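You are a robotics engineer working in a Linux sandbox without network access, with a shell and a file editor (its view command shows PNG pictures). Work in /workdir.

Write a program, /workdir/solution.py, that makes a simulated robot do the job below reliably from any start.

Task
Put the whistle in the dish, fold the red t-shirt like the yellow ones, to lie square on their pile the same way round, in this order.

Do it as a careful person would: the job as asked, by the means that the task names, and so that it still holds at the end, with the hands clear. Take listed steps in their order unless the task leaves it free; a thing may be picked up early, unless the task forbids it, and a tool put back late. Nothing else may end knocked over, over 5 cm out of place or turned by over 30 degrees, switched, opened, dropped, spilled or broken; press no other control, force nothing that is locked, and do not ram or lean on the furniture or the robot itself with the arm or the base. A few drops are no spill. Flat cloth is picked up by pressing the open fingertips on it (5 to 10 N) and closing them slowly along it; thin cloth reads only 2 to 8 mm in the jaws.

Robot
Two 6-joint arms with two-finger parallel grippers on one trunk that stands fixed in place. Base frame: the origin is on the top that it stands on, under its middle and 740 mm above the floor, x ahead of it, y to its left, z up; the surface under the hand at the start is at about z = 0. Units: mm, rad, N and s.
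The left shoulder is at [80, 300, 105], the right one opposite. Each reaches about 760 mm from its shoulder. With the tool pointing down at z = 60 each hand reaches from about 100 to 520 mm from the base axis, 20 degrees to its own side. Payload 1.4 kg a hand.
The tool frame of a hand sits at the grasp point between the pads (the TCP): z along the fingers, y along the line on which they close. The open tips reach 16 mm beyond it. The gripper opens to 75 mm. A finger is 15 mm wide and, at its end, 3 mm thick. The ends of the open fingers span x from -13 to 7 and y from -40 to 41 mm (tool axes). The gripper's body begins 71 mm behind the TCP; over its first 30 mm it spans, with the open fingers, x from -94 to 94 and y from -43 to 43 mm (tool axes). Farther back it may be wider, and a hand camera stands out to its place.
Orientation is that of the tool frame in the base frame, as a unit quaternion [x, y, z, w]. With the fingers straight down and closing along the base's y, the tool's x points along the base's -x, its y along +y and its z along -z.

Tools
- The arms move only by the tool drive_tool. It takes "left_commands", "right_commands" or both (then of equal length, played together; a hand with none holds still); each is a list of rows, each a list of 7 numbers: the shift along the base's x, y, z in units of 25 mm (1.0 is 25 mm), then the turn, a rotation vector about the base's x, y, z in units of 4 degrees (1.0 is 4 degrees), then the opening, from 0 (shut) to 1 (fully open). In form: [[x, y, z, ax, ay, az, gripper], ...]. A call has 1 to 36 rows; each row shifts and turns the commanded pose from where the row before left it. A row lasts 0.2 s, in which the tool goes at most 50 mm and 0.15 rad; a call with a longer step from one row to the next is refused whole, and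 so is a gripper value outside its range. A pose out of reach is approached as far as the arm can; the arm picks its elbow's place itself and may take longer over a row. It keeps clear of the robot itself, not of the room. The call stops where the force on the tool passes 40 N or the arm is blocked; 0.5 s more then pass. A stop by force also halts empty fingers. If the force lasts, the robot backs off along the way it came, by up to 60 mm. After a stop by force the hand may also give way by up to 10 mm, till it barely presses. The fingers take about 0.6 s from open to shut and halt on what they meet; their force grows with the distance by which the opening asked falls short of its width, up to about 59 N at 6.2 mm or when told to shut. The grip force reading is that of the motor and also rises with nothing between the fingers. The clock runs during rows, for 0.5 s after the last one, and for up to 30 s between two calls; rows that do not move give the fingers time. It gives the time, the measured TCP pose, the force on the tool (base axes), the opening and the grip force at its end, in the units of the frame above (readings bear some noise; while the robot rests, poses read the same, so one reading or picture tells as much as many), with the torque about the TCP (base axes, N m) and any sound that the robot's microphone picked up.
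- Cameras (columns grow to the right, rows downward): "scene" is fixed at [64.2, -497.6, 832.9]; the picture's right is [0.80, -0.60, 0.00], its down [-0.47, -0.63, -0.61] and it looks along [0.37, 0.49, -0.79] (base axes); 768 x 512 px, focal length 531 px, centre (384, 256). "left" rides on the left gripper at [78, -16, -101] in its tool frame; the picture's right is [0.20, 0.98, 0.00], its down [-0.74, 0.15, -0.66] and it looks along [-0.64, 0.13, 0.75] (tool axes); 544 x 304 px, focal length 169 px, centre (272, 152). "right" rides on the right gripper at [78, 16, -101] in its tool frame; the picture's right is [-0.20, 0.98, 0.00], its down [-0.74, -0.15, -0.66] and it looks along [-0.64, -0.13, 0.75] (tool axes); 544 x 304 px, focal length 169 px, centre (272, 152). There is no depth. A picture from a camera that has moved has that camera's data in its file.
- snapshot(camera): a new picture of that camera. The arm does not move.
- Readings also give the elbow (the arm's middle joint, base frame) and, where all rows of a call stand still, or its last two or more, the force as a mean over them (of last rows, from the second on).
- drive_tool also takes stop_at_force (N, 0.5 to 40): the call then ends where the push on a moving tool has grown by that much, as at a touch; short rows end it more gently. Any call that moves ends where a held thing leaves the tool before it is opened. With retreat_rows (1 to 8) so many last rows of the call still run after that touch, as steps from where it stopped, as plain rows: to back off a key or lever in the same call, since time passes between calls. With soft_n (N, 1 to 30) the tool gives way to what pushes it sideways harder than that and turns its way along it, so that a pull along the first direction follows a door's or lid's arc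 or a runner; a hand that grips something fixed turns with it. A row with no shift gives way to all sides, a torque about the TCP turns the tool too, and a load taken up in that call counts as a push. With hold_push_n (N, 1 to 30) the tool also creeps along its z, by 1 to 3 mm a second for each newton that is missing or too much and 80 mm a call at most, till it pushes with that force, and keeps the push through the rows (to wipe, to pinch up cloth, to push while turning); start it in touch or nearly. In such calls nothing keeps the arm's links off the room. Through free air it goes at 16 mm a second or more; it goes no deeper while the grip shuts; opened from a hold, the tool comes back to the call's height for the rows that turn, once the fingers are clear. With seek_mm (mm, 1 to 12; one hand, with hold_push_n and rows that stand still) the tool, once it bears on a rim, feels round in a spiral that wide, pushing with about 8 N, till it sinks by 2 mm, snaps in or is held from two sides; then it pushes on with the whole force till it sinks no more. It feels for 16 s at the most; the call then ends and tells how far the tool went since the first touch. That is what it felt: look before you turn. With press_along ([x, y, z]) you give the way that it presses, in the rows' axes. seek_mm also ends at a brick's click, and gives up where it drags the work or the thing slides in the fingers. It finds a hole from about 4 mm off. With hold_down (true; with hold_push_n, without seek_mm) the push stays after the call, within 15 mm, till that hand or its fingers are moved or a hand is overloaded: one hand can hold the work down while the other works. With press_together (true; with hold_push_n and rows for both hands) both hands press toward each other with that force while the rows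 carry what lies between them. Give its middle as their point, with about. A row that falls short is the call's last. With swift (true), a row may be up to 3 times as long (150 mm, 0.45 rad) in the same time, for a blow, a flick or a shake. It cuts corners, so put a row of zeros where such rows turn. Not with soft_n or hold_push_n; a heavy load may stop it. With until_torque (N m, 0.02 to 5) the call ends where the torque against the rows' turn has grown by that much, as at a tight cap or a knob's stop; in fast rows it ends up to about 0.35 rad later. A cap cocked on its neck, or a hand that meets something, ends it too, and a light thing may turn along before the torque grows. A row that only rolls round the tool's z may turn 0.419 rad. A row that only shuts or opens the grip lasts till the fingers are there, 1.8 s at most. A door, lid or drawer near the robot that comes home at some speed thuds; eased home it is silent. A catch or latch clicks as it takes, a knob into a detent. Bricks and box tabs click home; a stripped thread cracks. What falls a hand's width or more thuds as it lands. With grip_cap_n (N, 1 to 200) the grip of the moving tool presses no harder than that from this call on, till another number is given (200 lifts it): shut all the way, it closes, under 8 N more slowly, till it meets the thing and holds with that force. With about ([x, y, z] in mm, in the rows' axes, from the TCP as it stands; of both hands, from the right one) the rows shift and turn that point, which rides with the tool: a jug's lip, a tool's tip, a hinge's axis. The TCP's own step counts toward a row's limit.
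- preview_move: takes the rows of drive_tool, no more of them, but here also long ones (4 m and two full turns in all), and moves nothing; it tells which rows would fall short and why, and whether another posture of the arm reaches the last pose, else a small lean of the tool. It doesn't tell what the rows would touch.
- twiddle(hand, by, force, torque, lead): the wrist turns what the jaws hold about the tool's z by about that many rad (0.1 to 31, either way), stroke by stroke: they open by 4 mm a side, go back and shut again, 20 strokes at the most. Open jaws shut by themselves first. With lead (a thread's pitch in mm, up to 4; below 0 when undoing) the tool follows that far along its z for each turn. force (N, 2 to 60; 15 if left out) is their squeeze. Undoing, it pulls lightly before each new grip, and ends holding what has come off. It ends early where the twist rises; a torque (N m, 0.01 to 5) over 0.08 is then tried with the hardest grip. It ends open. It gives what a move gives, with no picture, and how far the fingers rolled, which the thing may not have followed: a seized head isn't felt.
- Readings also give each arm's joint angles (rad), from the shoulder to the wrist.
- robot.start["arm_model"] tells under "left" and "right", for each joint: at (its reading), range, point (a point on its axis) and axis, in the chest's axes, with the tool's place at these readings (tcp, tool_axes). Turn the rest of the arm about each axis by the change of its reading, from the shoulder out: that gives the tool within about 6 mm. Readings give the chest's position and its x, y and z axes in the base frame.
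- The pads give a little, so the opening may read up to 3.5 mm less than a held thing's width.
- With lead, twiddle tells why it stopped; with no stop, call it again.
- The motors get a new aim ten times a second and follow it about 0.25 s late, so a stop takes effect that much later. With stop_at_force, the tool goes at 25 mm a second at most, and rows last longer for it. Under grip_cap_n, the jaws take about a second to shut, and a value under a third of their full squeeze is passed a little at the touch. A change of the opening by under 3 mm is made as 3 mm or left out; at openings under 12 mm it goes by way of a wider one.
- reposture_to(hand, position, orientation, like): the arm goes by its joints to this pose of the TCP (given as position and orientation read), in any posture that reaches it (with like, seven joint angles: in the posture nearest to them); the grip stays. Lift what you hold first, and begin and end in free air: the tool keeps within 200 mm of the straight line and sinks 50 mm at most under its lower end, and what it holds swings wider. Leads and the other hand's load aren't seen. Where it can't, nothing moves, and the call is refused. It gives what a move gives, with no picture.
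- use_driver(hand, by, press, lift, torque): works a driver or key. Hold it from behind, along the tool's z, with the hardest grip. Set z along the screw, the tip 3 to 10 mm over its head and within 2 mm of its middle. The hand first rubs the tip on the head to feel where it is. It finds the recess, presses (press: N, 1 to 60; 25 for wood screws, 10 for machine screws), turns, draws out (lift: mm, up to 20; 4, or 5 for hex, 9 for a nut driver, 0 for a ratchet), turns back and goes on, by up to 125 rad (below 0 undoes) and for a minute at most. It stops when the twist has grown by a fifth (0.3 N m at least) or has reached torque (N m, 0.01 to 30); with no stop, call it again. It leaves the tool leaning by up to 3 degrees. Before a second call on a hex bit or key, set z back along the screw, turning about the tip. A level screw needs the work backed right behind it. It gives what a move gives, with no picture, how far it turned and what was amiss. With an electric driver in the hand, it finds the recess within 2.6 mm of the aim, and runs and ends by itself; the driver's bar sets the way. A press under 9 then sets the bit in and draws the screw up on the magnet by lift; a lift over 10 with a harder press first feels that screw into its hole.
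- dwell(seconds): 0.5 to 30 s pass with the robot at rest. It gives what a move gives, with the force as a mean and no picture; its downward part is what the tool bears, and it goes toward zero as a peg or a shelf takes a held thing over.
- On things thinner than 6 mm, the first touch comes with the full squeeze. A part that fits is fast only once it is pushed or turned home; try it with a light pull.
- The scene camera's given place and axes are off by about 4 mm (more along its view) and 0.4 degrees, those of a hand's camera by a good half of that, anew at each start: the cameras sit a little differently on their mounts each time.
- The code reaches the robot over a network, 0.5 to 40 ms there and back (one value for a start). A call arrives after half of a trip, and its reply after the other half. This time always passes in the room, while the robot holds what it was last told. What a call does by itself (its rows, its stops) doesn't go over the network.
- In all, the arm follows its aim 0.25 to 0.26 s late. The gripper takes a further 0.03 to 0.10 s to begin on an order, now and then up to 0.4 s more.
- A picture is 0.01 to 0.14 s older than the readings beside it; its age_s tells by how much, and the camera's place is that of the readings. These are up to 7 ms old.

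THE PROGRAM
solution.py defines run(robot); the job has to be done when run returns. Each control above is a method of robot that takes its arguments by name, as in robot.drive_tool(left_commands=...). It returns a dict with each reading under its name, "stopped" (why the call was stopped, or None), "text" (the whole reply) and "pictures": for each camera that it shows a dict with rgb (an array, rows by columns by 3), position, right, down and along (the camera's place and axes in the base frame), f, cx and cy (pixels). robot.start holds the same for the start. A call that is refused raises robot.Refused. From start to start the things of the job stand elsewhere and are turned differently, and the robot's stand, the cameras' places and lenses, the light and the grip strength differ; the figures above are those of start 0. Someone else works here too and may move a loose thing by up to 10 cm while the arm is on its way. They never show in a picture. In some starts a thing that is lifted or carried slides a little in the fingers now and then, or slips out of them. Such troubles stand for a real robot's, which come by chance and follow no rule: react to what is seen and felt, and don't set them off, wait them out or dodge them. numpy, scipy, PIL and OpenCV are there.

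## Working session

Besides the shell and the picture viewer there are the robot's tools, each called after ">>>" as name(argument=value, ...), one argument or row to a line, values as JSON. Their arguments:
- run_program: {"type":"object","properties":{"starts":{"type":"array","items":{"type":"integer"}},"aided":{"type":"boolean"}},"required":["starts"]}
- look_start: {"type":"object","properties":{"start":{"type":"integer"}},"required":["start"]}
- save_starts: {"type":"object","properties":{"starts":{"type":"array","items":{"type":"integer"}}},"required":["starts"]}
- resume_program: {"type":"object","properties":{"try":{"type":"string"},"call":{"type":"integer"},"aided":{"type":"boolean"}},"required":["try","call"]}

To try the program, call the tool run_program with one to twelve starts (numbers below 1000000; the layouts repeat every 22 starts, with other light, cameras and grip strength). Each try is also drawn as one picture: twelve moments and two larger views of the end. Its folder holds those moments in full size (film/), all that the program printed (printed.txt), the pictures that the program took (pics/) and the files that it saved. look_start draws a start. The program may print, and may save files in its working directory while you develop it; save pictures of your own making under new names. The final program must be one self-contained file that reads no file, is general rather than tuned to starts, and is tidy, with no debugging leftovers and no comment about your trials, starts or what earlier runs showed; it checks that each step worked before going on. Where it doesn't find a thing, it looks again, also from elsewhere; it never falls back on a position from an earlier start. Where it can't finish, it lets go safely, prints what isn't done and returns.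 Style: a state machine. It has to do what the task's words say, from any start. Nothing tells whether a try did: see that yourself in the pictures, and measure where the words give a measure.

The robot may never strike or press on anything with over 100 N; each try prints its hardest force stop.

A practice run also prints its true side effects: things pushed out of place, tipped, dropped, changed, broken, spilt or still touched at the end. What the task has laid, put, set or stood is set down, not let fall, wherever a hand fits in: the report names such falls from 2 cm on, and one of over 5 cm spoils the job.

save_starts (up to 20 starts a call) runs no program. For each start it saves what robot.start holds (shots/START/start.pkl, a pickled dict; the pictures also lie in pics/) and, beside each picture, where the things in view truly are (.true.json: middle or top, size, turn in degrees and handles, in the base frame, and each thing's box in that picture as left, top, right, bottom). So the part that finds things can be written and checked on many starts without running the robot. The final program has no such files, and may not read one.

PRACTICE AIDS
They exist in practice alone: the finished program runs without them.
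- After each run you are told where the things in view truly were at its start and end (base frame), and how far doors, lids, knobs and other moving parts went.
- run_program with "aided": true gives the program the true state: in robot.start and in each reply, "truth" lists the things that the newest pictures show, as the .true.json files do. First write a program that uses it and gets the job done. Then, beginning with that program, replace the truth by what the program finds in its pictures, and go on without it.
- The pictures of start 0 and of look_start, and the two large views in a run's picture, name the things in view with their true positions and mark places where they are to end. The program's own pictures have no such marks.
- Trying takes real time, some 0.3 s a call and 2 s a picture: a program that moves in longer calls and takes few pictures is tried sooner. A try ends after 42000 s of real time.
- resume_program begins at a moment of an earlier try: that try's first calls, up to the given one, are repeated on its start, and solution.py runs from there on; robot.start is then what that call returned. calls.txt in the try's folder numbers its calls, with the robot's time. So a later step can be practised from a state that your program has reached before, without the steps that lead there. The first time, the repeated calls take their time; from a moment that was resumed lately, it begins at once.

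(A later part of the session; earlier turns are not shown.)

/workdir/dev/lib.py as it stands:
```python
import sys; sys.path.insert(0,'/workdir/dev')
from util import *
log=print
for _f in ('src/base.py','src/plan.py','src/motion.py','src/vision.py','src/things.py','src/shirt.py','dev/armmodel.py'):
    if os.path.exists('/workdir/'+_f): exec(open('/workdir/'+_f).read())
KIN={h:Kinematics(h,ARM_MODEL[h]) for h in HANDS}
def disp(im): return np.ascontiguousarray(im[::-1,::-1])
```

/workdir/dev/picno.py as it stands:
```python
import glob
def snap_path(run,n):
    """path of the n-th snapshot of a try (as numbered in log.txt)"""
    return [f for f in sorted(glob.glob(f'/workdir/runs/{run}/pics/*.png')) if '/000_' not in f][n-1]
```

```bash
cd /workdir && cat src/plan.py; sed -n 310,327p src/job.py
```

```text
class Stuck(Exception):
    """A step could not be planned or did not work."""


class Pose(namedtuple("Pose", "position axes grip")):
    @classmethod
    def from_tip(cls, tip, axes, grip):
        return cls(tip - TIP_MM * axes[..., 2], axes, grip)

    @property
    def tip(self):
        return self.position + TIP_MM * self.axes[..., 2]


Shortlist = namedtuple("Shortlist", "index costs joints balls")
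Grasp = namedtuple("Grasp", "pose slide follow azimuth")


def flip_roll(azimuth, direction):
    """How far a hand has to roll to follow cloth that is turned over in this direction."""
    return 2 * wrap(bearing(direction) + np.pi / 2 - azimuth, np.pi)


class Block(namedtuple("Block", "centre yaw half top")):
    """An upright box on the table; half holds half of its length, which runs along yaw, and of its width."""

    def local(self, points):
        return (points - self.centre) @ turn(self.yaw * UP)

    def holds(self, points, margin=0.0):
        return (np.abs(self.local(points)[..., :2]) < self.half + margin).all(axis=-1)

    def corners(self):
        return self.centre + np.array([(1, 1, 0), (-1, 1, 0), (-1, -1, 0), (1, -1, 0)]) * vec(*self.half, 0) @ turn(-self.yaw * UP)


class Spot(namedtuple("Spot", "point bearing play run tilt")):
    """Where to take cloth. One fingertip runs along the table to the point, in the direction of the
    bearing (give or take play), with the tool tilted by up to tilt so as to get under an edge."""

    @classmethod
    def pinch(cls, point, bearing=0.0, play=np.pi):
        return cls(point, bearing, play, 17.0, 0.0)

    @classmethod
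    def edge(cls, point, bearing, play=0.5, tilt=0.0):
        return cls(point, bearing, play, 39.0, tilt)


class Planner:
    """Picks tool orientations that are in reach and keep the arms clear of the room and of each other."""

    RADII = Kinematics.RADII
    TILTS = np.concatenate([np.zeros((1, 3))] + [
        np.radians(size) * heading(np.linspace(0, 2 * np.pi, min(3 + size // 2, 24), endpoint=False))
        for size in range(7, 100, 7)])
    TURNS = (turn(TILTS)[:, None] @ turn(np.outer((0, -0.4, 0.4), UP))).reshape(-1, 3, 3)
    TURN_COSTS = (norm(TILTS)[:, None] ** 2 + vec(0, 0.12, 0.12)).ravel()
    LEAST_RADIUS = ((120, 200, 280, 480), (92, 117, 141, 200))
    TRUNK = [Block(vec(0, 0, 0), 0.0, vec(25, 25), 900.0), Block(vec(0, 0, 0), 0.0, vec(45, 45), 130.0)]

    def __init__(self, model):
        self.kin = {h: Kinematics(h, model[h]) for h in HANDS}
        self.blocks = []
        self.errors = dict.fromkeys(HANDS, 0)

    def balls(self, hand, joints):
        return self.kin[hand].balls(joints) + self.errors[hand]

    def clearance(self, balls):
        """Least distance of an arm, fingers aside, from the table, the blocks and its own base."""
        centres, radii = balls[..., 3:-2, :], self.RADII[3:-2]
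        distances = [centres[..., 2]]
        for block in self.TRUNK + self.blocks:
            distances.append(norm(np.maximum(np.abs(block.local(centres)) - vec(*block.half, block.top), 0)))
        return np.minimum((np.min(distances, axis=0) - radii).min(axis=-1),
                          gap(balls[..., 13:, :], self.RADII[13:], balls[..., :6, :], self.RADII[:6]))

    def crowding(self, balls, other_balls):
        """A cost for the two arms coming close."""
        distance = gap(balls[..., 2:, :], self.RADII[2:], other_balls[..., 2:, :], self.RADII[2:])
        return np.maximum(35 - distance, 0) / 11

    def risk(self, rows):
        """The worst cost for closeness along rows of poses of both hands; over 3 means a touch."""
        balls = [self.balls(h, kin.inverse(*(np.array([row[h][k] for row in rows]) for k in (0, 1)))[0])
                 for h, kin in self.kin.items()]
        return max(self.crowding(*balls).max(), *((12 - self.clearance(b).min()) / 8 for b in balls), 0)

    def shortlist(self, hand, positions, axes, costs, count=180):
        """The cheapest of the candidate poses that suit one arm alone."""
        kin = self.kin[hand]
        joints, margin = kin.inverse(positions, axes)
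        index = np.flatnonzero(margin > 0.05)
        if len(index) == 0:
            raise Stuck("a place is out of reach")
        index = index[np.argsort(costs[index])][:3 * count]
        balls = self.balls(hand, joints[index])
        costs = costs[index] + np.maximum(18 - self.clearance(balls), 0) / 10
        order = np.argsort(costs)[:count]
        return Shortlist(index[order], costs[order], joints[index[order]], balls[order])

    def pair(self, lists):
        """The cheapest entry of each hand's shortlist such that the arms stay apart, and the cost."""
        if len(lists) == 1:
            return {h: found.index[0] for h, found in lists.items()}, min(f.costs[0] for f in lists.values())
        left, right = lists["left"], lists["right"]
        best = (np.inf, 0, 0)
        for i, cost in enumerate(left.costs):
            if cost + right.costs[0] >= best[0]:
                break
            costs = cost + right.costs + self.crowding(right.balls, left.balls[i])
            best = min(best, (costs.min(), i, costs.argmin()))
        return {"left": left.index[best[1]], "right": right.index[best[2]]}, best[0]

    def grasps(self, spots, goals, swing=0.0, over=None):
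        """How each hand takes its spot, and the cost. On the hands' way to their goals the cloth is to
        swing round the vertical by so much and, if over gives a direction, to be turned over."""
        lists, found = {}, {}
        for hand, spot in spots.items():
            kin = self.kin[hand]
            tilt, lean, off, flip = (a.ravel() for a in np.meshgrid(
                np.unique(np.maximum(spot.tilt - vec(0, 0.14, 0.28), 0)), np.radians(np.arange(-32, 49, 8)),
                np.linspace(-1, 1, 7) * min(spot.play, 1.35), (-np.pi / 2, np.pi / 2)))
            own = kin.azimuth(spot.point)
            ahead, azimuth = heading(spot.bearing + off), own + wrap(spot.bearing + off + flip - own)
            last = azimuth + swing + (0 if over is None else flip_roll(azimuth, over))
            axes = turn(np.cross(ahead, UP) * tilt[:, None]) @ tool_frame(azimuth, lean)
            grip = max(0.45, (spot.run + 2) / OPEN_MM)
            to_lead = axes[:, :, 1] * np.sign(flip)[:, None] * (grip * OPEN_MM / 2 + 1)
            positions = spot.point + 4 * UP - spot.run * ahead - TIP_MM * axes[:, :, 2] - to_lead
            costs = (1.8 * (spot.tilt - tilt) + 2 * lean ** 2 + 0.2 * np.abs(off) / spot.play
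                     + 0.05 * (azimuth - own) ** 2 + np.clip(np.abs(last - kin.azimuth(goals[hand])) - 1.7, 0, 1.5)
                     + 9.0 * (kin.inverse(positions, axes)[1] < 0.05) + (kin.inverse(positions + 45 * UP, axes)[1] < 0.03))
            slide = ahead * (spot.run * np.clip(2 * tilt - 0.3, 0, 1))[:, None]
            follow = (spot.run * ahead - slide + to_lead) * vec(1, 1, 0)
            lists[hand] = self.shortlist(hand, positions + slide + follow, axes, costs)
            found[hand] = (positions, axes, grip, slide, follow, azimuth)
        picks, cost = self.pair(lists)
        result = {}
        for hand, k in picks.items():
            positions, axes, grip, slide, follow, azimuth = found[hand]
            result[hand] = Grasp(Pose(positions[k], axes[k], grip), slide[k], follow[k], azimuth[k])
        return result, cost

    def astride(self, hand, point, yaw, like=None):
        """Tool axes that close across the yaw at a point: as upright as can be, or leaning like the given ones."""
        flip, lean, tilt = (a.ravel() for a in np.meshgrid((0, np.pi), np.radians(np.arange(-40, 41, 4)),
                                                           np.radians(np.arange(-28, 29, 4))))
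        axes = turn(heading(yaw) * tilt[:, None]) @ tool_frame(yaw + flip, lean)
        costs = norm((axes[:, 2] - (-UP if like is None else like[2])) * vec(1, 3, 0))
        costs += 2.0 * (self.kin[hand].inverse(point + 40 * UP, axes)[1] < 0.05)
        return axes[self.shortlist(hand, point, axes, costs).index[0]]

    def within_reach(self, hand, tip):
        """A place for the fingertips, shifted along x as far as the arm needs."""
        x, y, z = tip - self.kin[hand].base
        near, far = np.interp(z, *self.LEAST_RADIUS) ** 2 - y * y, 710 ** 2 - y * y - (z - 105) ** 2
        return tip + X * (np.clip(x, np.sqrt(max(near, 0)), np.sqrt(max(far, 100 ** 2))) - x)

    def easy(self, hand, position, azimuth, tip=0):
        """Fingers down and tipped by a rotation vector, leaning outward the more the higher they are."""
        own = self.kin[hand].azimuth(position)
        lean = np.interp(position[2], (140, 470), (0, 1.25)) * heading(own - np.pi / 2)
        room = norm((position - self.kin[hand].base)[:2]) - np.interp(position[2], *self.LEAST_RADIUS)
        roll = np.interp(room, (0, 30), (0.95, 1.9))
        return turn(lean + tip) @ tool_frame(own + np.clip(azimuth - own, -roll, roll))

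    def track(self, start, stops):
        """Poses with the fingertips at the stops and near their axes, with small steps of the joints between."""
        def turned(pose, turns):
            return Pose.from_tip(pose.tip, turns @ pose.axes, pose.grip)

        chosen = {}
        lists = {h: [self.shortlist(h, *turned(stop[h], self.TURNS)[:2], self.TURN_COSTS) for stop in stops] for h in start}
        for hand in list(start) * len(start):
            joints, totals, links = self.kin[hand].inverse(*start[hand][:2])[0][None], np.zeros(1), []
            for k, found in enumerate(lists[hand]):
                strides = ((found.joints[:, None] - joints) ** 2).sum(axis=-1)
                steps = totals + 1.5 * strides + 4 * np.minimum(strides, 1) ** 2
                totals, joints = steps.min(axis=1) + found.costs, found.joints
                if other(hand) in chosen:
                    totals += self.crowding(found.balls, lists[other(hand)][k].balls[chosen[other(hand)][k]])
                links.append(steps.argmin(axis=1))
            chosen[hand] = [totals.argmin()]
            for link in links[:0:-1]:
                chosen[hand].insert(0, link[chosen[hand][0]])
        return [{h: turned(stop[h], self.TURNS[lists[h][k].index[chosen[h][k]]]) for h in start} for k, stop in enumerate(stops)]
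        stops = self.plan.track({h: g.pose for h, g in grasps.items()}, [
            self.stop({h: at_height(lay.spots[h].point * (1 - s) + tops[h] * s, 14 + (tops[h][2] - 14) * rise) for h in HANDS},
                      {h: grasps[h].azimuth + swing * s for h in HANDS})
            for s, rise in ((0.02, 0.1), (0.15, 0.35), (0.35, 0.6), (0.55, 0.8), (0.8, 0.95), (1, 1))])
        return grasps, stops, {h: grasps[h].azimuth + swing for h in HANDS}, cost + self.plan.risk(stops)

    def can_lay(self, lay):
        if any(spot.point[0] > self.front - 20 or self.pile.holds(spot.point, 50) for spot in lay.spots.values()):
            return False
        try:
            cost = self.plan_lift(lay)[-1]
        except Stuck:
            cost = np.inf
        log("option", lay.name, [s.point.round()[:2] for s in lay.spots.values()], round(cost, 2))
        return cost < 3.5

    def grasp(self, grasps, height=60):
        """Hover, correct the aim by the hands' cameras, make sure that the shirt still lies there, and take it."""
```

View /workdir/runs/046_start153/film.png

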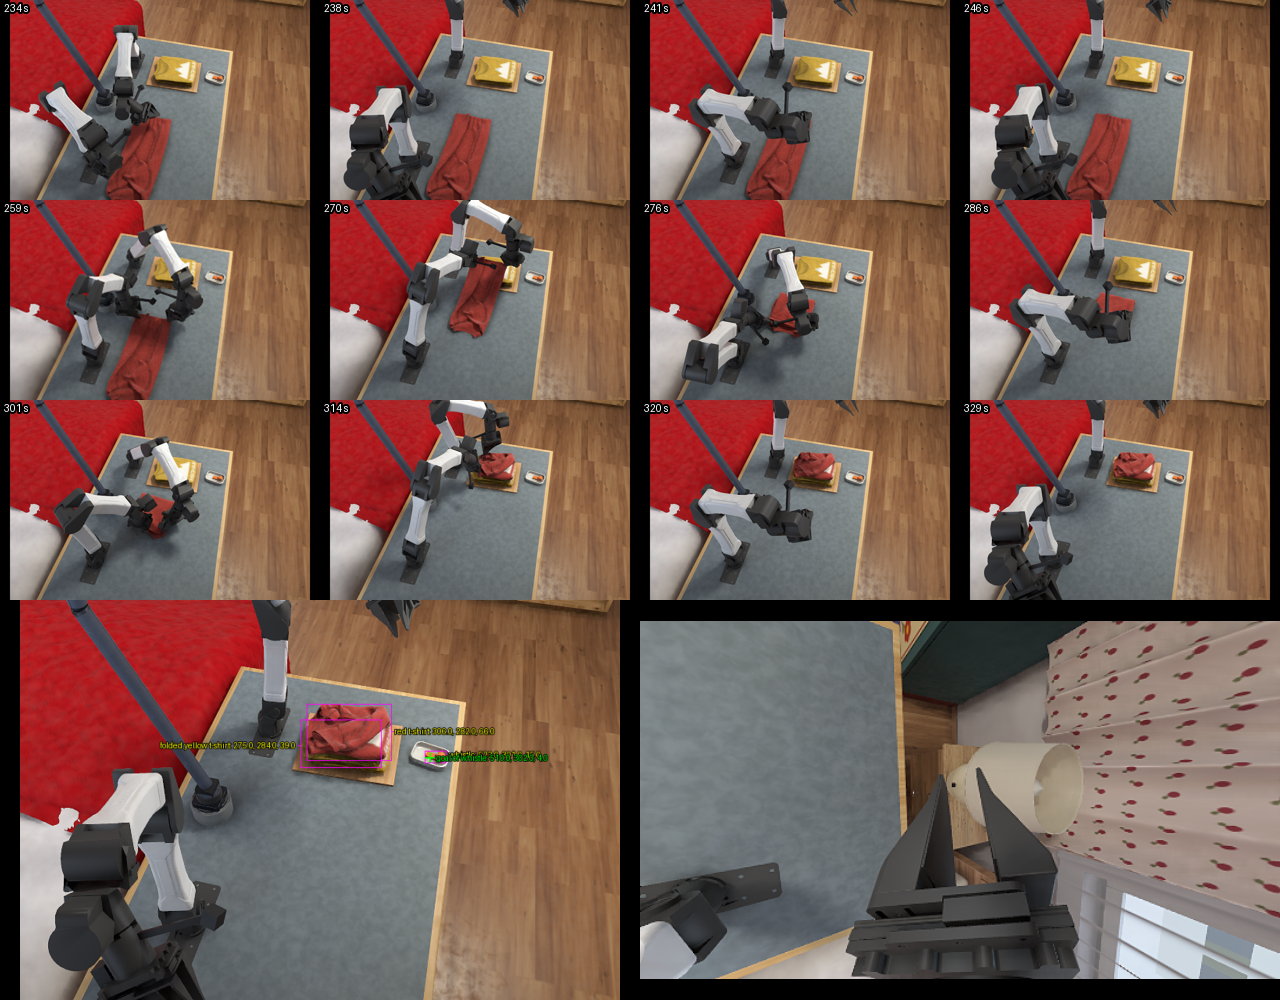

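```bash
cd /workdir && ls runs/046_start153/pics | tr '\n' ' '; cat dev/full.py; python3 dev/full.py runs/046_start153 33 34 36 37
```

```text
184_scene.json 184_scene.png 186_scene.json 186_scene.png 187_left.json 187_left.png 188_right.json 188_right.png 190_scene.json 190_scene.png 191_left.json 191_left.png 192_right.json 192_right.png 194_scene.json 194_scene.png 195_left.json 195_left.png 196_right.json 196_right.png 198_scene.json 198_scene.png 199_left.json 199_left.png 200_right.json 200_right.png 202_left.json 202_left.png 203_right.json 203_right.png 205_left.json 205_left.png 206_right.json 206_right.png 212_scene.json 212_scene.png 213_scene.json 213_scene.png 214_left.json 214_left.png 215_right.json 215_right.png 219_scene.json 219_scene.png 220_left.json 220_left.png 221_right.json 221_right.png 224_scene.json 224_scene.png 225_left.json 225_left.png 226_right.json 226_right.png 228_scene.json 228_scene.png 229_left.json 229_left.png 230_right.json 230_right.png 232_left.json 232_left.png 233_right.json 233_right.png 235_left.json 235_left.png 236_right.json 236_right.png 239_scene.json 239_scene.png 240_left.json 240_left.png 241_right.json 241_right.png 246_scene.json 246_scene.png 247_left.json 247_left.png 248_right.json 248_right.png 252_scene.json 252_scene.png 253_left.json 253_left.png 254_right.json 254_right.png 257_scene.json 257_scene.png 258_left.json 258_left.png 259_right.json 259_right.png 261_scene.json 261_scene.png 262_left.json 262_left.png 263_right.json 263_right.png """full.py RUNDIR n1 n2 ...: whole hand pictures, scene pictures cropped round the hands"""
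exec(open('/workdir/dev/lib.py').read())
from picno import snap_path
ims=[]; d=sys.argv[1]
for n in map(int,sys.argv[2:]):
    c=load_pic(snap_path(d,n)); im=c['rgb'][...,::-1].copy()
    if im.shape[0]>400:
        st=json.load(open(f'/workdir/runs/{d}/state_{n:03d}.json')); m=(vec(*st['left_position'])+vec(*st['right_position']))/2; m[2]*=.65
        u,v=np.clip(project(c,m+vec(*eval(os.environ.get('OFF','0,0,0'))))[0].astype(int),(190,106),(768-190,512-106)); im=im[v-106:v+106,u-190:u+190]
    im=cv2.resize(im,(653,365),interpolation=cv2.INTER_CUBIC); cv2.putText(im,f"#{n}",(3,14),0,.5,(0,255,255),1); ims.append(im)
montage(ims,3,'/workdir/dev/m0.png')Traceback (most recent call last):
  File "/workdir/dev/full.py", line 6, in <module>
    c=load_pic(snap_path(d,n)); im=c['rgb'][...,::-1].copy()
               ~~~~~~~~~^^^^^
  File "/workdir/dev/picno.py", line 4, in snap_path
    return [f for f in sorted(glob.glob(f'/workdir/runs/{run}/pics/*.png')) if '/000_' not in f][n-1]
           ~~~~~~~~~~~~~~~~~~~~~~~~~~~~~~~~~~~~~~~~~~~~~~~~~~~~~~~~~~~~~~~~~~~~~~~~~~~~~~~~~~~~~^^^^^
IndexError: list index out of range
```

View /workdir/dev/m0.png

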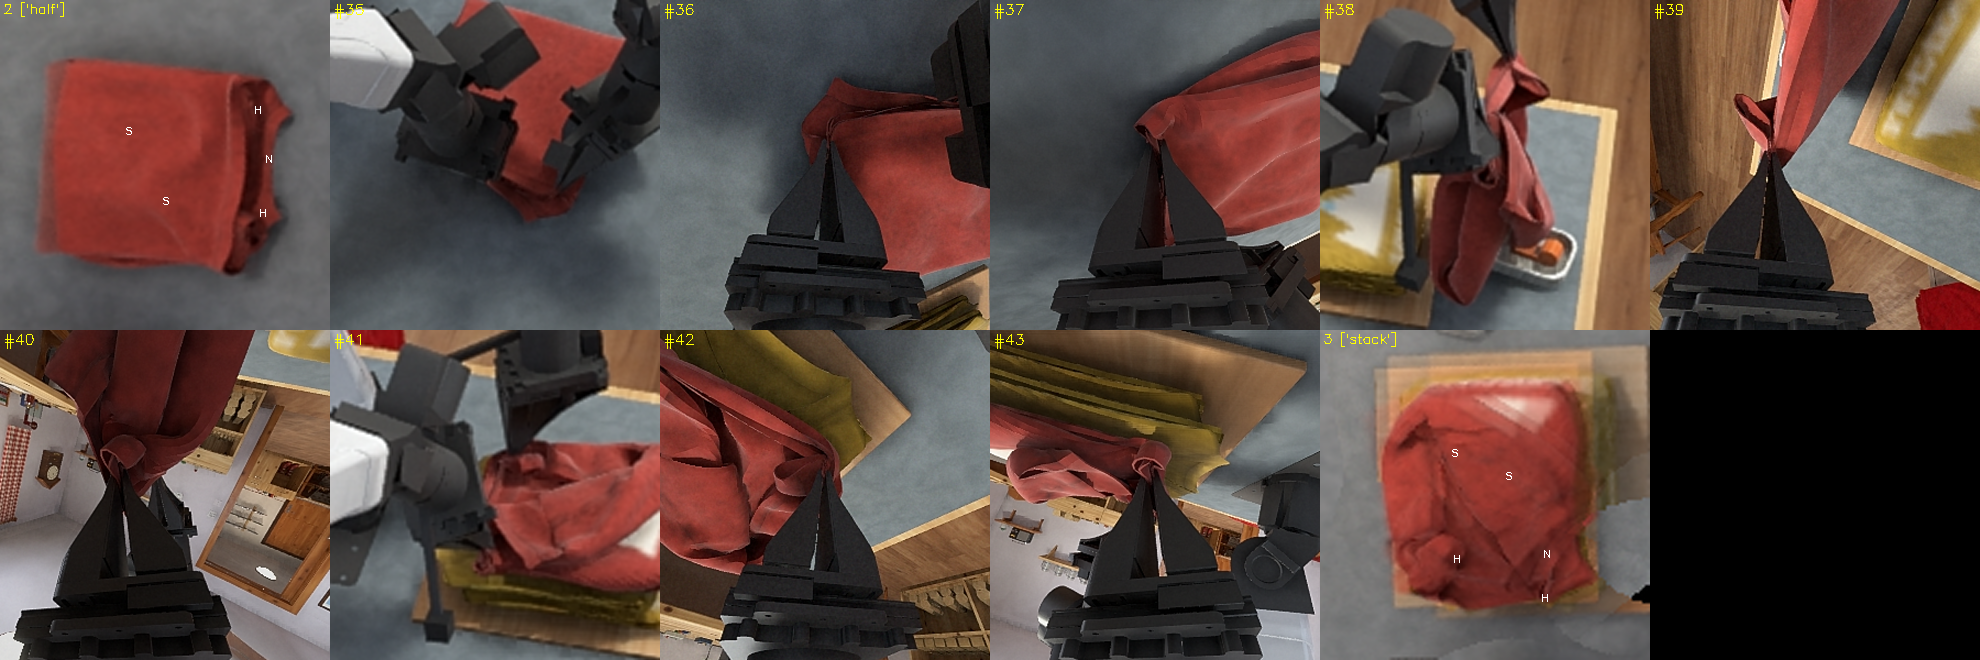

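```bash
cd /workdir && python3 dev/full.py 046_start153 33 34 35 36 37 38 41 45 46
```

```text
(no output)
```

View /workdir/dev/m0.png

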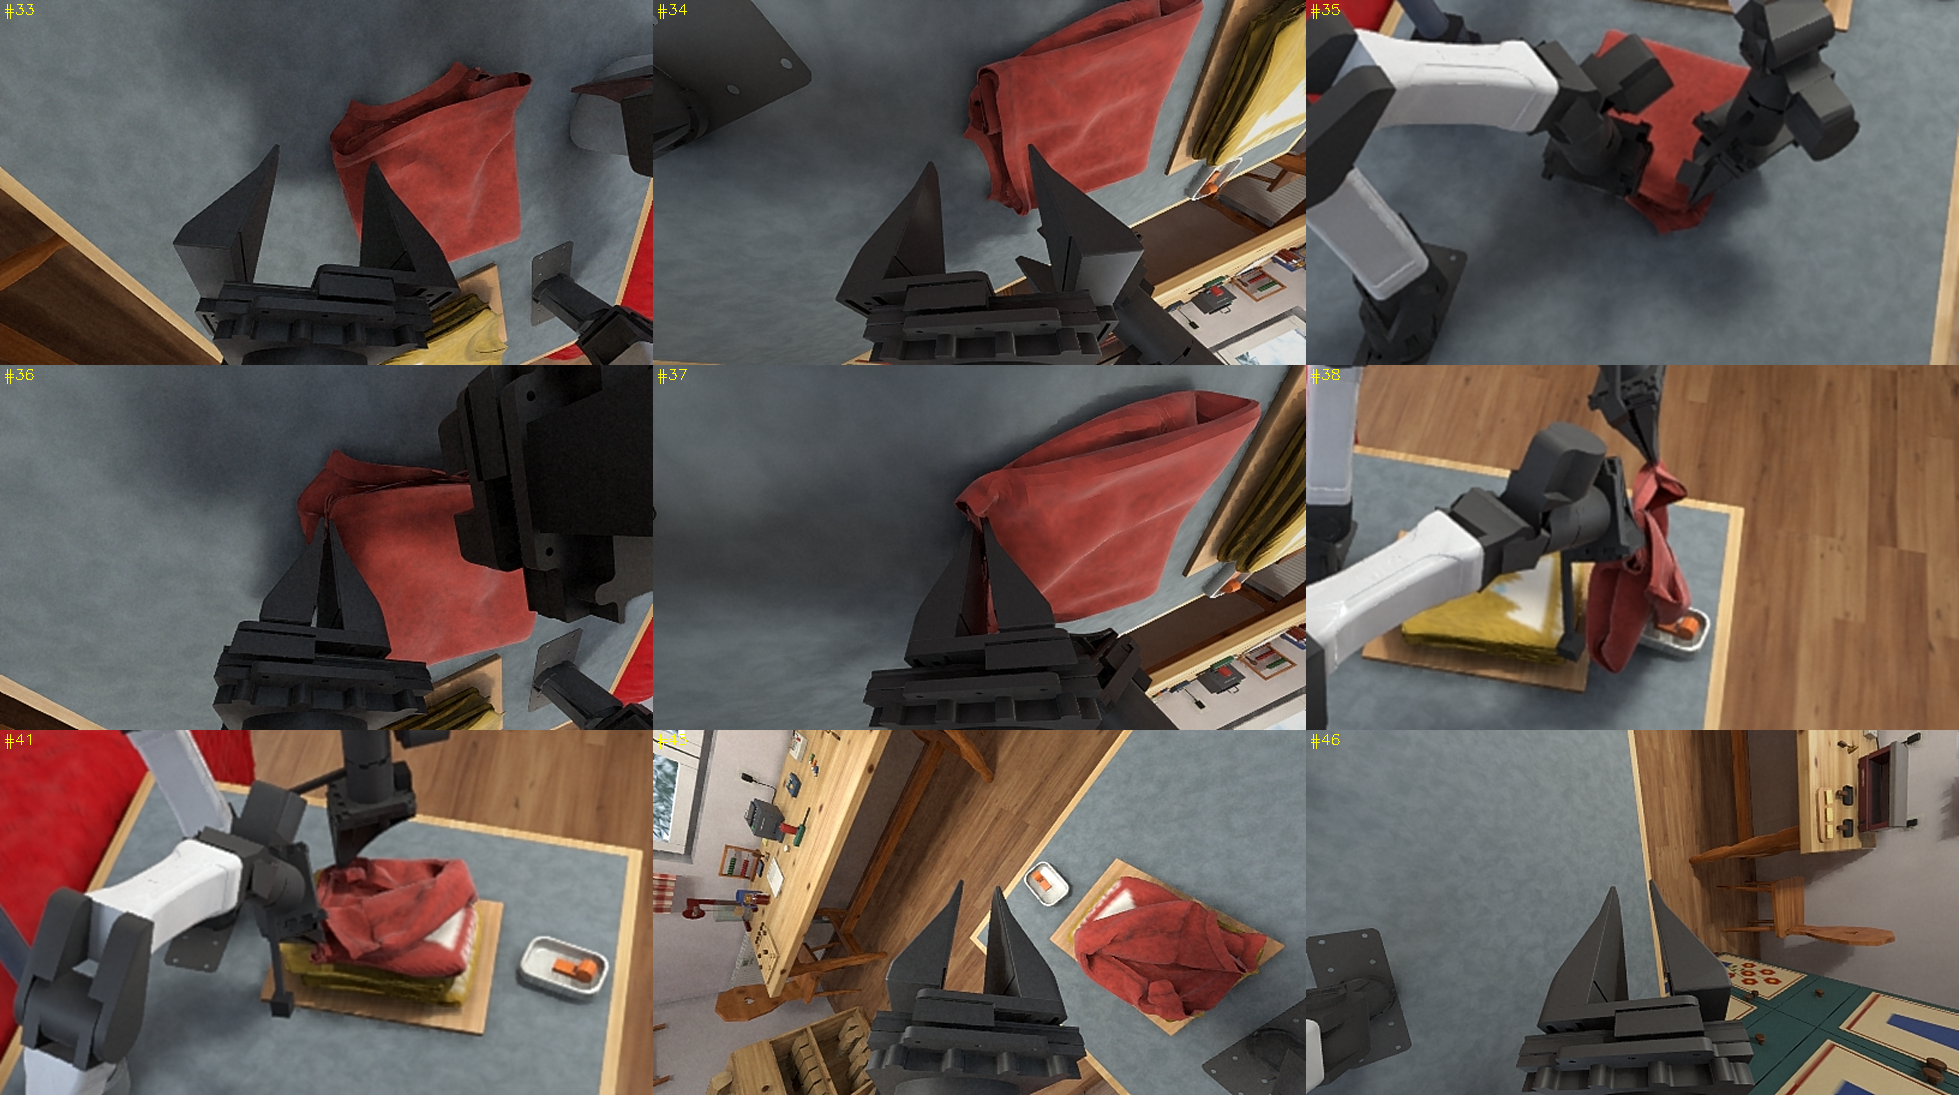

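```bash
cd /workdir && cat dev/lib.py | head -30; cat dev/mock.py | head -80; cat dev/trace.py; cat dev/res.py
```

```text
import sys; sys.path.insert(0,'/workdir/dev')
from util import *
log=print
for _f in ('src/base.py','src/plan.py','src/motion.py','src/vision.py','src/things.py','src/shirt.py','dev/armmodel.py'):
    if os.path.exists('/workdir/'+_f): exec(open('/workdir/'+_f).read())
KIN={h:Kinematics(h,ARM_MODEL[h]) for h in HANDS}
def disp(im): return np.ascontiguousarray(im[::-1,::-1])
"""Kinematics-only stand-in for the robot with a flat picture world, to catch errors before a slow run."""
import pickle, json, sys, numpy as np, importlib.util, os, cv2, glob, time
from scipy.spatial.transform import Rotation
sys.path[:0]=['/workdir/src','/workdir/dev']
from base import Kinematics, vec, gap
from armmodel import ARM_MODEL
from util import load_pic
KIN={h:Kinematics(h,ARM_MODEL[h]) for h in ('left','right')}
CAM={'left':(vec(78,-16,-100.3),vec(.203,.979,0),vec(-.643,.133,.754)),'right':(vec(77.7,14.8,-100.5),vec(-.203,.979,0),vec(-.643,-.133,.754))}
def H(c,z): 
    K=np.array([[c['f'],0,c['cx']-.5],[0,c['f'],c['cy']-.5],[0,0,1]]); R=np.array([c['right'],c['down'],c['along']])
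    return K@R@np.array([[1,0,0],[0,1,0],[0,0,z]]-np.outer(c['position'],[0,0,1]))
rng=np.random.default_rng(0); g=cv2.GaussianBlur(rng.normal(0,1,(700,400)),(0,0),2.5); TEX=np.uint8(np.dstack([125+g/g.std()*5]*3)); FRONT=float(os.environ.get('FRONT',570))
TEX[:,int((FRONT+100)/2):]=(170,120,80); TM=np.array([[2,0,-100],[0,2,-850],[0,0,1.]])
RED,WHITE,YEL=(170,55,45),(215,205,195),(190,150,40)
def rect(x,y,a,b,yaw=0): 
    c,s=np.cos(yaw),np.sin(yaw); return np.array([(a,b),(-a,b),(-a,-b),(a,-b)])/2@np.array([[c,s],[-s,c]])+(x,y)
def render(c,things,size):
    im=cv2.warpPerspective(TEX,H(c,0)@TM,size,borderValue=(150,100,70))
    for poly,z,col in things:
        uv=H(c,z)@np.c_[poly,np.ones(len(poly))].T
        if uv[2].min()>5: cv2.fillPoly(im,[np.int32((uv[:2]/uv[2]).T*16)],col,cv2.LINE_AA,4)
        else:
            m=np.zeros((700,400),np.uint8); cv2.fillPoly(m,[np.int32((poly-(-100,-850))/2)],255); m=cv2.warpPerspective(m,H(c,z)@TM,size); im[m>127]=col
    return im
PX,PY=eval(os.environ.get('PILE','285,209'))
class Refused(Exception): pass
class Mock:
    Refused=Refused
    def __init__(s,m):
        s.start=pickle.load(open(f'/workdir/shots/4/start.pkl','rb')); s.start['truth']=None; s.start['time']=10.*int(os.environ.get('STEP',0))
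        s.r={k:v for k,v in s.start.items()}; s.pre={}; s.k=int(os.environ.get('STEP',0)); s.held=False; s.cam=load_pic('/workdir/shots/0/pics/000_scene.png')
        y=min(PY-88-45,60)-30; yf=min(y,-25)
        S=lambda sh,x,y:(sh.corners[:,:2]+(x,y),5,RED); pr=lambda x,y,z=5:(rect(x,y,70,70),z,WHITE)
        heap=[(rect(390,-380,170,170,.5),5,RED)]
        s.seq=[heap,heap,[(rect(330,y-400,120,330,.1),5,RED)],[(np.array([(330,y),(270,y-200),(330,y-470),(390,y-200)])-(0,110),5,RED)],[S(m.HEM_RIGHT,130,y-470)],[S(m.BY_SLEEVES,130,y-225),pr(220,y-225)],
               [S(m.HEM_LEFT,130,y+15)],[S(m.SIDEWAYS,245,y+20)],[S(m.SIDEWAYS,245,y+20),pr(245,y-250)],[(np.maximum(m.SIDEWAYS.corners[:,:2],(-92,-999))+(245,yf+24),5,RED)],
               [(rect(240,yf+24-215,178,425,-.06),5,RED)],[(rect(240,min(PY-88-38,90)-108,188,228,-.06),5,RED)],[(rect(PX,PY,222,185),58,RED),pr(PX+40,PY,58)]]
    def drive_tool(s,left_commands=None,right_commands=None,swift=False,**kw):
        r=dict(s.r); QS={h:[KIN[h].from_readings(r[h+'_joint angles'])] for h in KIN}; s.n=getattr(s,'n',0)+1
        if left_commands and right_commands: assert len(left_commands)==len(right_commands)
        for h,rows in (('left',left_commands),('right',right_commands)):
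            if not rows: continue
            assert 1<=len(rows)<=36
            p=np.array(r[h+'_position'],float); R=Rotation.from_quat(r[h+'_orientation'])
            p[2]-=s.pre.pop(h,0)
            if kw.get('hold_push_n'): s.pre[h]=12 if kw['hold_push_n']>4 else 6
            for row in rows:
                d=np.array(row[:3])*25; rv=np.radians(np.array(row[3:6])*4); f=3 if swift else 1
                assert np.linalg.norm(d)<=50*f and np.linalg.norm(rv)<=.15*f and 0<=row[6]<=1,(d,rv)
                p=p+d; R=Rotation.from_rotvec(rv)*R
                q,mg=KIN[h].inverse(p,R.as_matrix())
                QS[h].append(q)
                if mg<0 and (q[2]<.45 or np.delete(np.minimum(q-KIN[h].low,KIN[h].high-q),2).min()<0): print('MOCK unreachable',h,p.round(),q.round(2))
            q=q.copy(); q[[0,4,5]]*=KIN[h].sign; q[4]+=np.pi/2; r[h+'_joint angles']=list(np.insert(q,2,0))
            r[h+'_position']=list(map(float,p.round(1))); r[h+'_orientation']=list(map(float,R.as_quat())); r[h+'_gripper_width']=max(17 if s.k==0 else 3,75*row[6]); r[h+'_grip_force']=15 if row[6]==0 else 0
        BL={h:KIN[h].balls(np.array(QS[h])) for h in KIN}; RR=Kinematics.RADII; G=gap(BL['left'],RR,BL['right'],RR)
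        C=min((np.linalg.norm(np.maximum(np.abs(b[:,3:-2]-(PX,PY,0))-(114,94,50),0),axis=-1)-RR[3:-2]).min() for b in BL.values())
        S=min(gap(b[:,13:],RR[13:],b[:,:6],RR[:6]).min() for b in BL.values())
        if G.min()<22 or C<10 or S<12: print(f'MOCK step {s.k} call {s.n}: arms {G.min():.0f} (row {G.argmin()}/{len(G)-1}) pile {C:.0f} self {S:.0f}')
        held=r['left_grip_force']+r['right_grip_force']>5
        if s.held and not held: s.k=min(s.k+1,len(s.seq)-1)
        s.held=held
        r['time']=round(r['time']+.5+.2*len(rows or left_commands),1); r['pictures']={}
        r['stopped']=None; r['text']=''; s.r=r
        return s.r
    def snapshot(s,camera):
        s.n=getattr(s,'n',0)+1
        things=[(rect(PX,PY,270,220),8,(200,150,100))]+[(rect(PX,PY,216,178),z,YEL) for z in (14,30,46)]+[(rect(PX+50,PY,60,90),46,WHITE),(rect(506,265,100,70),16,(210,210,210)),
                (rect(506,265,51,19) if s.k else rect(488,130,51,19,1),11,(230,110,40))]+s.seq[s.k]
        if camera=='scene': c=dict(s.cam); c['rgb']=render(c,things,(768,512))
        else:
            p=np.array(s.r[camera+'_position']); R=Rotation.from_quat(s.r[camera+'_orientation']).as_matrix(); o,r,a=CAM[camera]
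            c=dict(position=p+R@o,right=R@r,down=R@np.cross(a,r),along=R@a,f=169,cx=272,cy=152); c['rgb']=render(c,things,(544,304))
        return {'stopped':None,'pictures':{camera:c}}
    def dwell(s,seconds): return s.r
    def preview_move(s,**k): return {'text':'ok'}
if __name__=='__main__':
    spec=importlib.util.spec_from_file_location('sol','/workdir/solution.py'); m=importlib.util.module_from_spec(spec); spec.loader.exec_module(m)
    os.makedirs('/tmp/mock',exist_ok=True); os.chdir('/tmp/mock')

# ---- development only: logs every call and saves the readings with each picture
import time as _time, builtins as _b, json as _json, pickle as _pickle
_LOG=[]
def log(*a):
    if not _LOG: _LOG.append(open('log.txt','w'))
    _b.print(*map(_fmt,a),file=_LOG[0],flush=True)
def _fmt(v):
    if isinstance(v,Block): return f"<{v.centre[0]:.0f},{v.centre[1]:.0f} {np.degrees(v.yaw):.0f}d {2*v.half[0]:.0f}x{2*v.half[1]:.0f}>"
    if isinstance(v,dict): return '{'+' '.join(f'{k}:{_fmt(x)}' for k,x in v.items())+'}'
    if isinstance(v,(list,tuple,np.ndarray)): return '['+','.join(_fmt(x) for x in v)+']'
    if isinstance(v,(float,np.floating)): return f'{v:.0f}' if abs(v)>=20 or np.isinf(v) or v==round(v) else f'{v:.2f}'
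    return str(v)
class Traced:
    def __init__(self,robot):
        self.r=robot; self.start=dict(robot.start); self.Refused=robot.Refused; self.w0=_time.time(); self.n=0; self.shots=0
        if 'left_position' not in self.start: self.start.update(robot.dwell(seconds=0.5))
        self.start.setdefault('arm_model',ARM_MODEL); self.last=self.start; self.truth=self.start.get('truth')
    def __getattr__(self,name):
        def call(**k):
            r=getattr(self.r,name)(**k); self.n+=1
            if r.get('truth'): self.truth=r['truth']
            if name=='preview_move':
                if 'short' in r['text']: log('   preview:',r['text'].replace('\n',' / ')[:200])
            elif name=='snapshot':
                self.shots+=1
                _json.dump({k_:v for k_,v in self.last.items() if k_ not in ('pictures','text','arm_model','truth')}|{'truth':self.truth,'camera':k['camera']},open(f'state_{self.shots:03d}.json','w'))
                s=self.shirt()
                log(f"[{self.n}] snap {self.shots} {k['camera']}",{a:s[a] for a in ('own_corners','neck','lies_open','top_z') if a in s} if s and k['camera']=='scene' else '')
            else:
                self.last=r; hs=[h for h in HANDS if h+'_commands' in k] or HANDS
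                extra=[l[:160] for l in r['text'].split('\n') if not l.startswith(('left_','right_','time','chest')) and 'joints allow' not in l]
                log(f"[{self.n}] w{_time.time()-self.w0:.0f} t{r['time']}",*[f"| {h[0]} {np.round(r[h+'_position']).astype(int).tolist()} F{np.round(r[h+'_force']).astype(int).tolist()} w{r[h+'_gripper_width']} g{r[h+'_grip_force']:.0f}" for h in hs],r['stopped'] or '',*extra)
            return r
        return call
    def shirt(self):
        for t in self.truth or []:
            if t['name']=='red t-shirt': return t
MAX_STATES=80; MAX_ACTIONS=13; STOP_ON_PILE=True; SPREAD=10; DEPTH=41; PART=1.05
def variant(job): return ''
def peek(job):
    log('PEEK',job.robot.shots+1)
    for c in ('scene',)+HANDS: job.robot.snapshot(camera=c)
def dump(job,pictures,z=6):
    C,Q=(np.array(a) for a in zip(*(p.flatten(TABLE,z) for p in pictures))); W=Q[...,None]**3
    c=(C*W).sum(0)/(W.sum(0)+1e-12); im=np.uint8(np.clip(np.exp(c)*125-8,0,255)*(Q.max(0)>0)[...,None])
    job.dumps=getattr(job,'dumps',0)+1; f=job.fit; s=job.robot.shirt()
    _pickle.dump(dict(im=im,colours=np.float16(c),quality=np.float16(Q.max(0)),history=list(job.history),failures=job.failures,truth=job.robot.truth,call=job.robot.n,
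        outline=f.place(f.shape.outline),matched=f.matched,score=f.score,shape=f.shape.name,pile=tuple(job.pile),dish=tuple(job.dish),front=job.front,errors=job.eyes.errors,grain=np.float16(job.eyes.grain),weight=job.eyes.weight>0),open(f'look_{job.dumps:02d}.pkl','wb'))
    log('LOOK',job.dumps,'call',job.robot.n,job.history[-1:],f'{f.shape.name} {f.score:.2f} area {job.cloth.area:.0f} print {job.cloth.print.sum()*6.25:.0f} hidden {job.cloth.hidden:.2f} trust',[p.trust for p in pictures])

def poses(stops):
    for st in stops: log('     ',*[f"{h[0]} {_fmt(p.tip.round())} z{_fmt(p.axes[:,2].round(1))} y{_fmt(p.axes[:,1].round(1))}" for h,p in st.items()])
def where():
    import traceback,sys
    tb=sys.exc_info()[2]; names=[f.name for f in traceback.extract_tb(tb)][2:]
    while tb.tb_next: tb=tb.tb_next
    v=tb.tb_frame.f_locals
    return '@'+'>'.join(n for n in names if n[0]!='<')+(f" {v['hand']} {_fmt(np.reshape(v['positions'],(-1,3))[0])} {_fmt(v['axes'][0].T.round(1))}" if 'positions' in v else '')
def run(robot):
    job=Job(Traced(robot))
    if job.robot.start['time']>5:
        job.survey(); job.dish=job.search(find_dish,job.free_table(),job.look(1)); job.keep_off()
        job.whistle_done=True; job.history=list(RESUME); job.survey=lambda:'inspect'; job.find_whistle=lambda:'done'
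        for s in STOP_AT: setattr(job,s,lambda:'done')
        globals().update(SET)
    job.run()
```

```bash
cd /workdir && cat src/shirt.py; grep -n "" runs/046_start153/log.txt | sed -n '/STATE stack/,$p' | grep -v "snap\|^[0-9]*:\[" | head -40
```

```text
class Cloth:
    """The red shirt as it lies on the table."""

    def __init__(self, view):
        parts = blobs(TABLE.closed(TABLE.opened(view.red, 3), 5))
        if not parts or parts[0].sum() * TABLE.cell ** 2 < 8000:
            raise Stuck("the red shirt is not in sight")
        near = TABLE.grown(parts[0], 30)
        red = np.any([part for part in parts if (part & near).any()], axis=0)
        white = (view.whiteness > 0.2) & TABLE.closed(red, 75)
        self.mask = ndimage.binary_fill_holes(TABLE.closed(red | white, 5))
        self.print = TABLE.opened(self.mask & ~red & (view.light > np.median(view.light[red]) + 0.45), 3)
        self.points = TABLE.points[self.mask]
        self.centre = self.points.mean(axis=0)
        self.area = len(self.points) * TABLE.cell ** 2
        self.face_up = self.print.sum() * TABLE.cell ** 2 > 250
        self.depth = cv2.GaussianBlur(TABLE.depth(self.mask), (0, 0), 1.5)
        slope = -np.stack(np.gradient(self.depth), axis=-1)
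        self.normals = slope / (norm(slope)[..., None] + 1e-6)
        rim = TABLE.grown(self.mask, 8) & ~self.mask
        self.hidden = (rim & ~view.seen).sum() / rim.sum()

    def extreme(self, outward, near=None, radius=50):
        """The cloth's farthest point in a direction, or the farthest one near a given point."""
        points = self.points
        if near is not None:
            distances = norm(points - near)
            points = points[distances < max(radius, distances.min() + 15)]
        reach = points @ outward
        return points[reach > reach.max() - 3].mean(axis=0)

    def nearest_edge(self, point):
        rim = TABLE.points[np.abs(self.depth) < TABLE.cell]
        return rim[norm(rim - point).argmin()]

    def inward(self, point):
        return unit(self.points[norm(self.points - point) < 60].mean(axis=0) - point)

    def inside_corner(self, end, side, from_end, from_side):
        """The point so far inside the cloth from the edges that face these two directions."""
        reach, offset = self.points @ end, self.points @ side
        across = offset[np.abs(reach - reach.max() + 50) < 10].max() - from_side
        return across * side + (reach[np.abs(offset - across - 5) < 5].max() - from_end) * end

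    def collar(self, box):
        """The point midway between the collar's tips, at the rear end of the folded shirt's rectangle."""
        tips = [self.extreme(-heading(box.yaw), box.centre + turn(box.yaw * UP) @ vec(-box.half[0], side, 0), 40)
                for side in (-56, 56)]
        middle = box.local(sum(tips) / 2)
        return box.centre + turn(box.yaw * UP) @ vec(middle[0], np.clip(middle[1], -10, 10), 0)

    def ends(self):
        """The two points that lie farthest apart, the left one first."""
        ways = heading(np.radians(np.arange(0, 180, 5)))
        way = ways[np.ptp(self.points @ ways.T, axis=0).argmax()]
        return self.extreme(way), self.extreme(-way)

    def box(self, yaw):
        """The rectangle that the cloth's straight edges follow, with its yaw nearest to the given one."""
        yaw += wrap(TABLE.rectangle(TABLE.opened(self.mask, 25)).yaw - yaw, np.pi / 2)
        local = self.points @ turn(yaw * UP)
        sides = np.zeros((2, 3))
        for k in (0, 1):
            lanes = [local[np.abs(local[:, 1 - k] - at) < 4, k] for at in np.percentile(local[:, 1 - k], range(10, 91, 8))]
            sides[:, k] = np.median([(lane.min() - 0.5, lane.max() + 0.5) for lane in lanes if len(lane)], axis=0)
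        return Block(turn(yaw * UP) @ sides.mean(axis=0), yaw, (sides[1] - sides[0])[:2] / 2, 0.0)

    def excess(self, box):
        """How far the cloth sticks out of a rectangle, along it and across it."""
        return np.abs(box.local(self.points)[:, :2]).max(axis=0) - box.half

    def cover(self, box):
        """The share of a rectangle that the cloth covers."""
        return self.mask[box.holds(TABLE.points)].mean()


def trace(corners, step):
    """Evenly spaced points round a counter-clockwise polygon, and the outward normals there."""
    points, normals = [], []
    for a, b in zip(corners, np.roll(corners, -1, axis=0)):
        count = max(round(norm(b - a) / step), 1)
        points += [a + (b - a) * (k + 0.5) / count for k in range(count)]
        normals += [np.cross(unit(b - a), UP)] * count
    return np.array(points), np.array(normals)


class Shape:
    """The outline of the shirt when it has been laid out in a certain way (x ahead, y to the left).

    The edge nearer than x = loose is the one that the hands let go of, and may lie anyhow."""

    def __init__(self, name, corners, loose, give):
        self.name, self.loose, self.give = name, loose, give
        self.corners = np.array(corners, float) @ np.eye(2, 3)
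        outline, normals = trace(self.corners, 12)
        firm = outline[:, 0] > loose
        self.outline, self.normals = outline[firm], normals[firm]
        self.middle = outline.mean(axis=0)
        self.knots = self.middle + np.array([(x, y, 0) for x in range(-180, 181, 120) for y in range(-240, 241, 120)])

    def basis(self, points):
        """The ways in which the shape can be bent, stretched and shifted."""
        bumps = np.exp(-(norm(points[..., None, :] - self.knots) / 130) ** 2)
        return np.concatenate([self.give * bumps, 0.006 * self.give * (points - self.middle)[..., :2],
                               30 + 0 * points[..., :1]], axis=-1)


SLANT = ((0, 0), (185, 150), (200, 120), (285, 130), (275, 275), (245, 350), (180, 425), (110, 455), (0, 490))
BY_SLEEVES = Shape("by sleeves", ((-15, -235), (15, -240), (75, -205), (85, -158), (335, -150), (335, 150), (85, 158),
                                  (75, 205), (15, 240), (-15, 235)), 0, 8)
HEM_RIGHT = Shape("hem right", SLANT, 5, 14)
HEM_LEFT = Shape("hem left", [(x, -y) for x, y in SLANT[::-1]], 5, 14)
SIDEWAYS = Shape("sideways", ((-115, -395), (-56, -427), (0, -412), (56, -427), (128, -388), (248, -310), (198, -232),
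                              (155, -245), (150, 0), (-115, 0)), -70, 8)
SHAPES = (BY_SLEEVES, HEM_RIGHT, HEM_LEFT, SIDEWAYS)


class Fit:
    """A shape, placed and bent so as to follow the cloth's outline."""

    def __init__(self, cloth, shape):
        self.cloth, self.shape = cloth, shape
        _, self.middle, angle = max((self.placing(a) for a in np.radians(np.arange(-30, 31, 5))), key=lambda p: p[0])
        self.rotation = turn(angle * UP)
        basis = shape.basis(shape.outline)
        self.bend = np.zeros((basis.shape[1], 2))
        for spread in (30, 30, 22, 22, 16, 16, 12, 12):
            depth, normals, agree = self.compare()
            weights = agree / (1 + (depth / np.where(depth > 0, 2 * spread, spread)) ** 2) ** 2 / 8 ** 2
            rows = (basis[:, :, None] * normals[:, None, :]).reshape(len(basis), -1)
            wanted = depth + rows @ self.bend.ravel()
            self.bend = np.linalg.solve((rows.T * weights) @ rows + np.eye(rows.shape[1]),
                                        (rows.T * weights) @ wanted).reshape(-1, 2)
        depth, _, agree = self.compare()
        self.matched = agree * np.exp(-(depth / 9) ** 2)
        region = self.region(self.place(trace(shape.corners, 10)[0]))
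        near = ((TABLE.points - self.middle) @ self.rotation + shape.middle)[..., 0] < shape.loose + 20
        self.odd = ((region != cloth.mask) * np.where(near, 0.3, 1)).sum() / region.sum()
        self.score = self.matched.mean() - 2 * self.odd - 0.005 * (self.bend ** 2).sum()

    def placing(self, angle):
        """Where the stiff shape fits best at this angle: how well, the place of its middle, the angle."""
        cloth, shape, cell, half = self.cloth, self.shape, 4 * TABLE.cell, 32
        edge = np.exp(-(cloth.depth / 22) ** 2)[..., None] * cloth.normals
        image = cv2.blur(np.float32(np.dstack([edge, cloth.mask])), (4, 4))[::4, ::4]
        rotation = turn(angle * UP)

        def cells(points):
            return np.int32(((points - shape.middle) @ rotation.T)[:, :2] / cell + half + 0.5)

        layers = np.zeros((3, 2 * half + 1, 2 * half + 1), np.float32)
        layers[(slice(2), *cells(shape.outline).T)] = (shape.normals @ rotation.T)[:, :2].T
        cv2.fillPoly(layers[2], [cells(shape.corners)[:, ::-1]], 0.2)
        image = np.pad(image, ((half, half), (half, half), (0, 0)))
        _, score, _, at = cv2.minMaxLoc(cv2.matchTemplate(image, np.dstack(layers), cv2.TM_CCORR))
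        return score, TABLE.low + cell * vec(at[1], at[0], 0), angle

    def place(self, points):
        """Where points of the shape lie on the table."""
        return (self.middle + (points - self.shape.middle) @ self.rotation.T
                + self.shape.basis(points) @ self.bend @ np.eye(2, 3))

    def region(self, points):
        cells = np.int32((points - TABLE.low)[:, 1::-1] / TABLE.cell + 0.5)
        return cv2.fillPoly(np.zeros(self.cloth.mask.shape, np.uint8), [cells], 1) > 0

    def compare(self):
        """For the shape's outline: how deep in the cloth, the cloth's normal, and how well they agree."""
        points = self.place(self.shape.outline)
        normals = np.stack([TABLE.sample(self.cloth.normals[..., k], points, 1) for k in (0, 1)], axis=-1)
        cosine = (normals * (self.shape.normals @ self.rotation.T)[:, :2]).sum(axis=-1)
        return TABLE.sample(self.cloth.depth, points, 1), normals, np.clip((cosine - 0.6) / 0.25, 0, 1)
79:STATE stack
86:  rehearse left 1 [-1.27,-5.18,0]
88:  rehearse right 0.30 [-6.21,5.36,-0]
91:  aim left [-2,1,0] wrong 0 3407
93:  aim right [-3,4,0] wrong 0 3472
96:stack [[298,-87,0],[170,-77,0]] 194 <296,277 0d 220x187> [218,287,66] 0.83 0.01
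97:      l [323,-106,9] z[-0.30,-0.20,-1] y[-0.80,0.50,0.10] r [168,-109,13] z[0,0.30,-1] y[0.20,0.90,0.30]
98:      l [302,-85,56] z[-0.20,-0.30,-0.90] y[-0.70,0.70,-0] r [173,-77,56] z[0.30,0.50,-0.80] y[0.10,0.90,0.50]
99:      l [305,-64,126] z[0,-0.20,-1] y[-0.50,0.80,-0.20] r [175,-55,126] z[0.40,0.70,-0.70] y[0.30,0.60,0.80]
100:      l [307,-25,195] z[0.10,-0.30,-1] y[-0.20,0.90,-0.30] r [178,-16,195] z[0.30,0.70,-0.60] y[0.40,0.50,0.80]
101:      l [313,46,279] z[0.30,-0.40,-0.90] y[-0.30,0.80,-0.50] r [183,55,279] z[0.20,0.90,-0.40] y[0,0.40,0.90]
102:      l [353,121,278] z[0.40,-0.30,-0.90] y[-0.20,0.90,-0.40] r [230,74,278] z[0.20,0.90,-0.40] y[-0.40,0.50,0.80]
103:      l [382,193,277] z[0.50,-0.20,-0.90] y[-0.60,0.70,-0.40] r [287,98,277] z[0.20,0.90,-0.50] y[-0.70,0.50,0.50]
104:      l [402,257,276] z[0.50,-0.10,-0.90] y[-0.80,0.40,-0.50] r [352,130,276] z[0.30,0.90,-0.40] y[-0.90,0.40,0.20]
105:      l [418,311,275] z[0.50,0,-0.90] y[-0.90,0,-0.50] r [422,171,275] z[0.30,0.90,-0.30] y[-1,0.30,-0.10]
106:      l [461,358,274] z[0.60,0,-0.80] y[-0.80,-0,-0.60] r [466,218,274] z[0.40,0.90,-0.20] y[-0.90,0.30,-0.30]
107:      l [461,357,217] z[0.50,-0,-0.90] y[-0.90,-0,-0.50] r [466,218,217] z[0.50,0.80,-0.40] y[-0.80,0.30,-0.50]
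108:      l [391,358,209] z[0.50,-0,-0.90] y[-0.90,0.20,-0.50] r [396,217,209] z[0.20,0.90,-0.50] y[-0.90,-0.10,-0.50]
109:      l [354,359,176] z[0.40,0,-0.90] y[-0.80,0.40,-0.40] r [359,217,176] z[0.10,0.80,-0.60] y[-0.90,-0.10,-0.40]
110:      l [318,360,143] z[0.30,0.10,-0.90] y[-0.80,0.60,-0.20] r [322,216,143] z[0,0.80,-0.60] y[-1,-0.20,-0.20]
111:      l [281,360,111] z[0.30,0.10,-0.90] y[-0.60,0.80,-0.20] r [285,216,111] z[0.10,0.60,-0.80] y[-1,-0.20,-0.20]
112:      l [244,360,78] z[0.20,0,-1] y[-0.40,0.90,-0.10] r [248,215,78] z[0.20,0.50,-0.80] y[-0.90,-0.20,-0.30]
113:      l [219,360,66] z[0.10,0,-1] y[-0.50,0.90,-0] r [223,215,66] z[0.20,0.50,-0.80] y[-0.90,-0.20,-0.30]
114:PEEK 35
122:PEEK 38
129:PEEK 41
134:STATE check_pile
143:ON PILE <288,295 1d 209x187> <296,277 0d 220x187> [[-20,18.95],[0.88,14.78],[-2.86,-15.75],[-16.52,-19.92]] [5.90,10.80] 0.93 True
144:LOOK 3 call 79 [stack] hem right -0.03 area 37581 print 1112 hidden 0.00 trust [1,1,1,1,1,1]
145:STATE find_whistle
```

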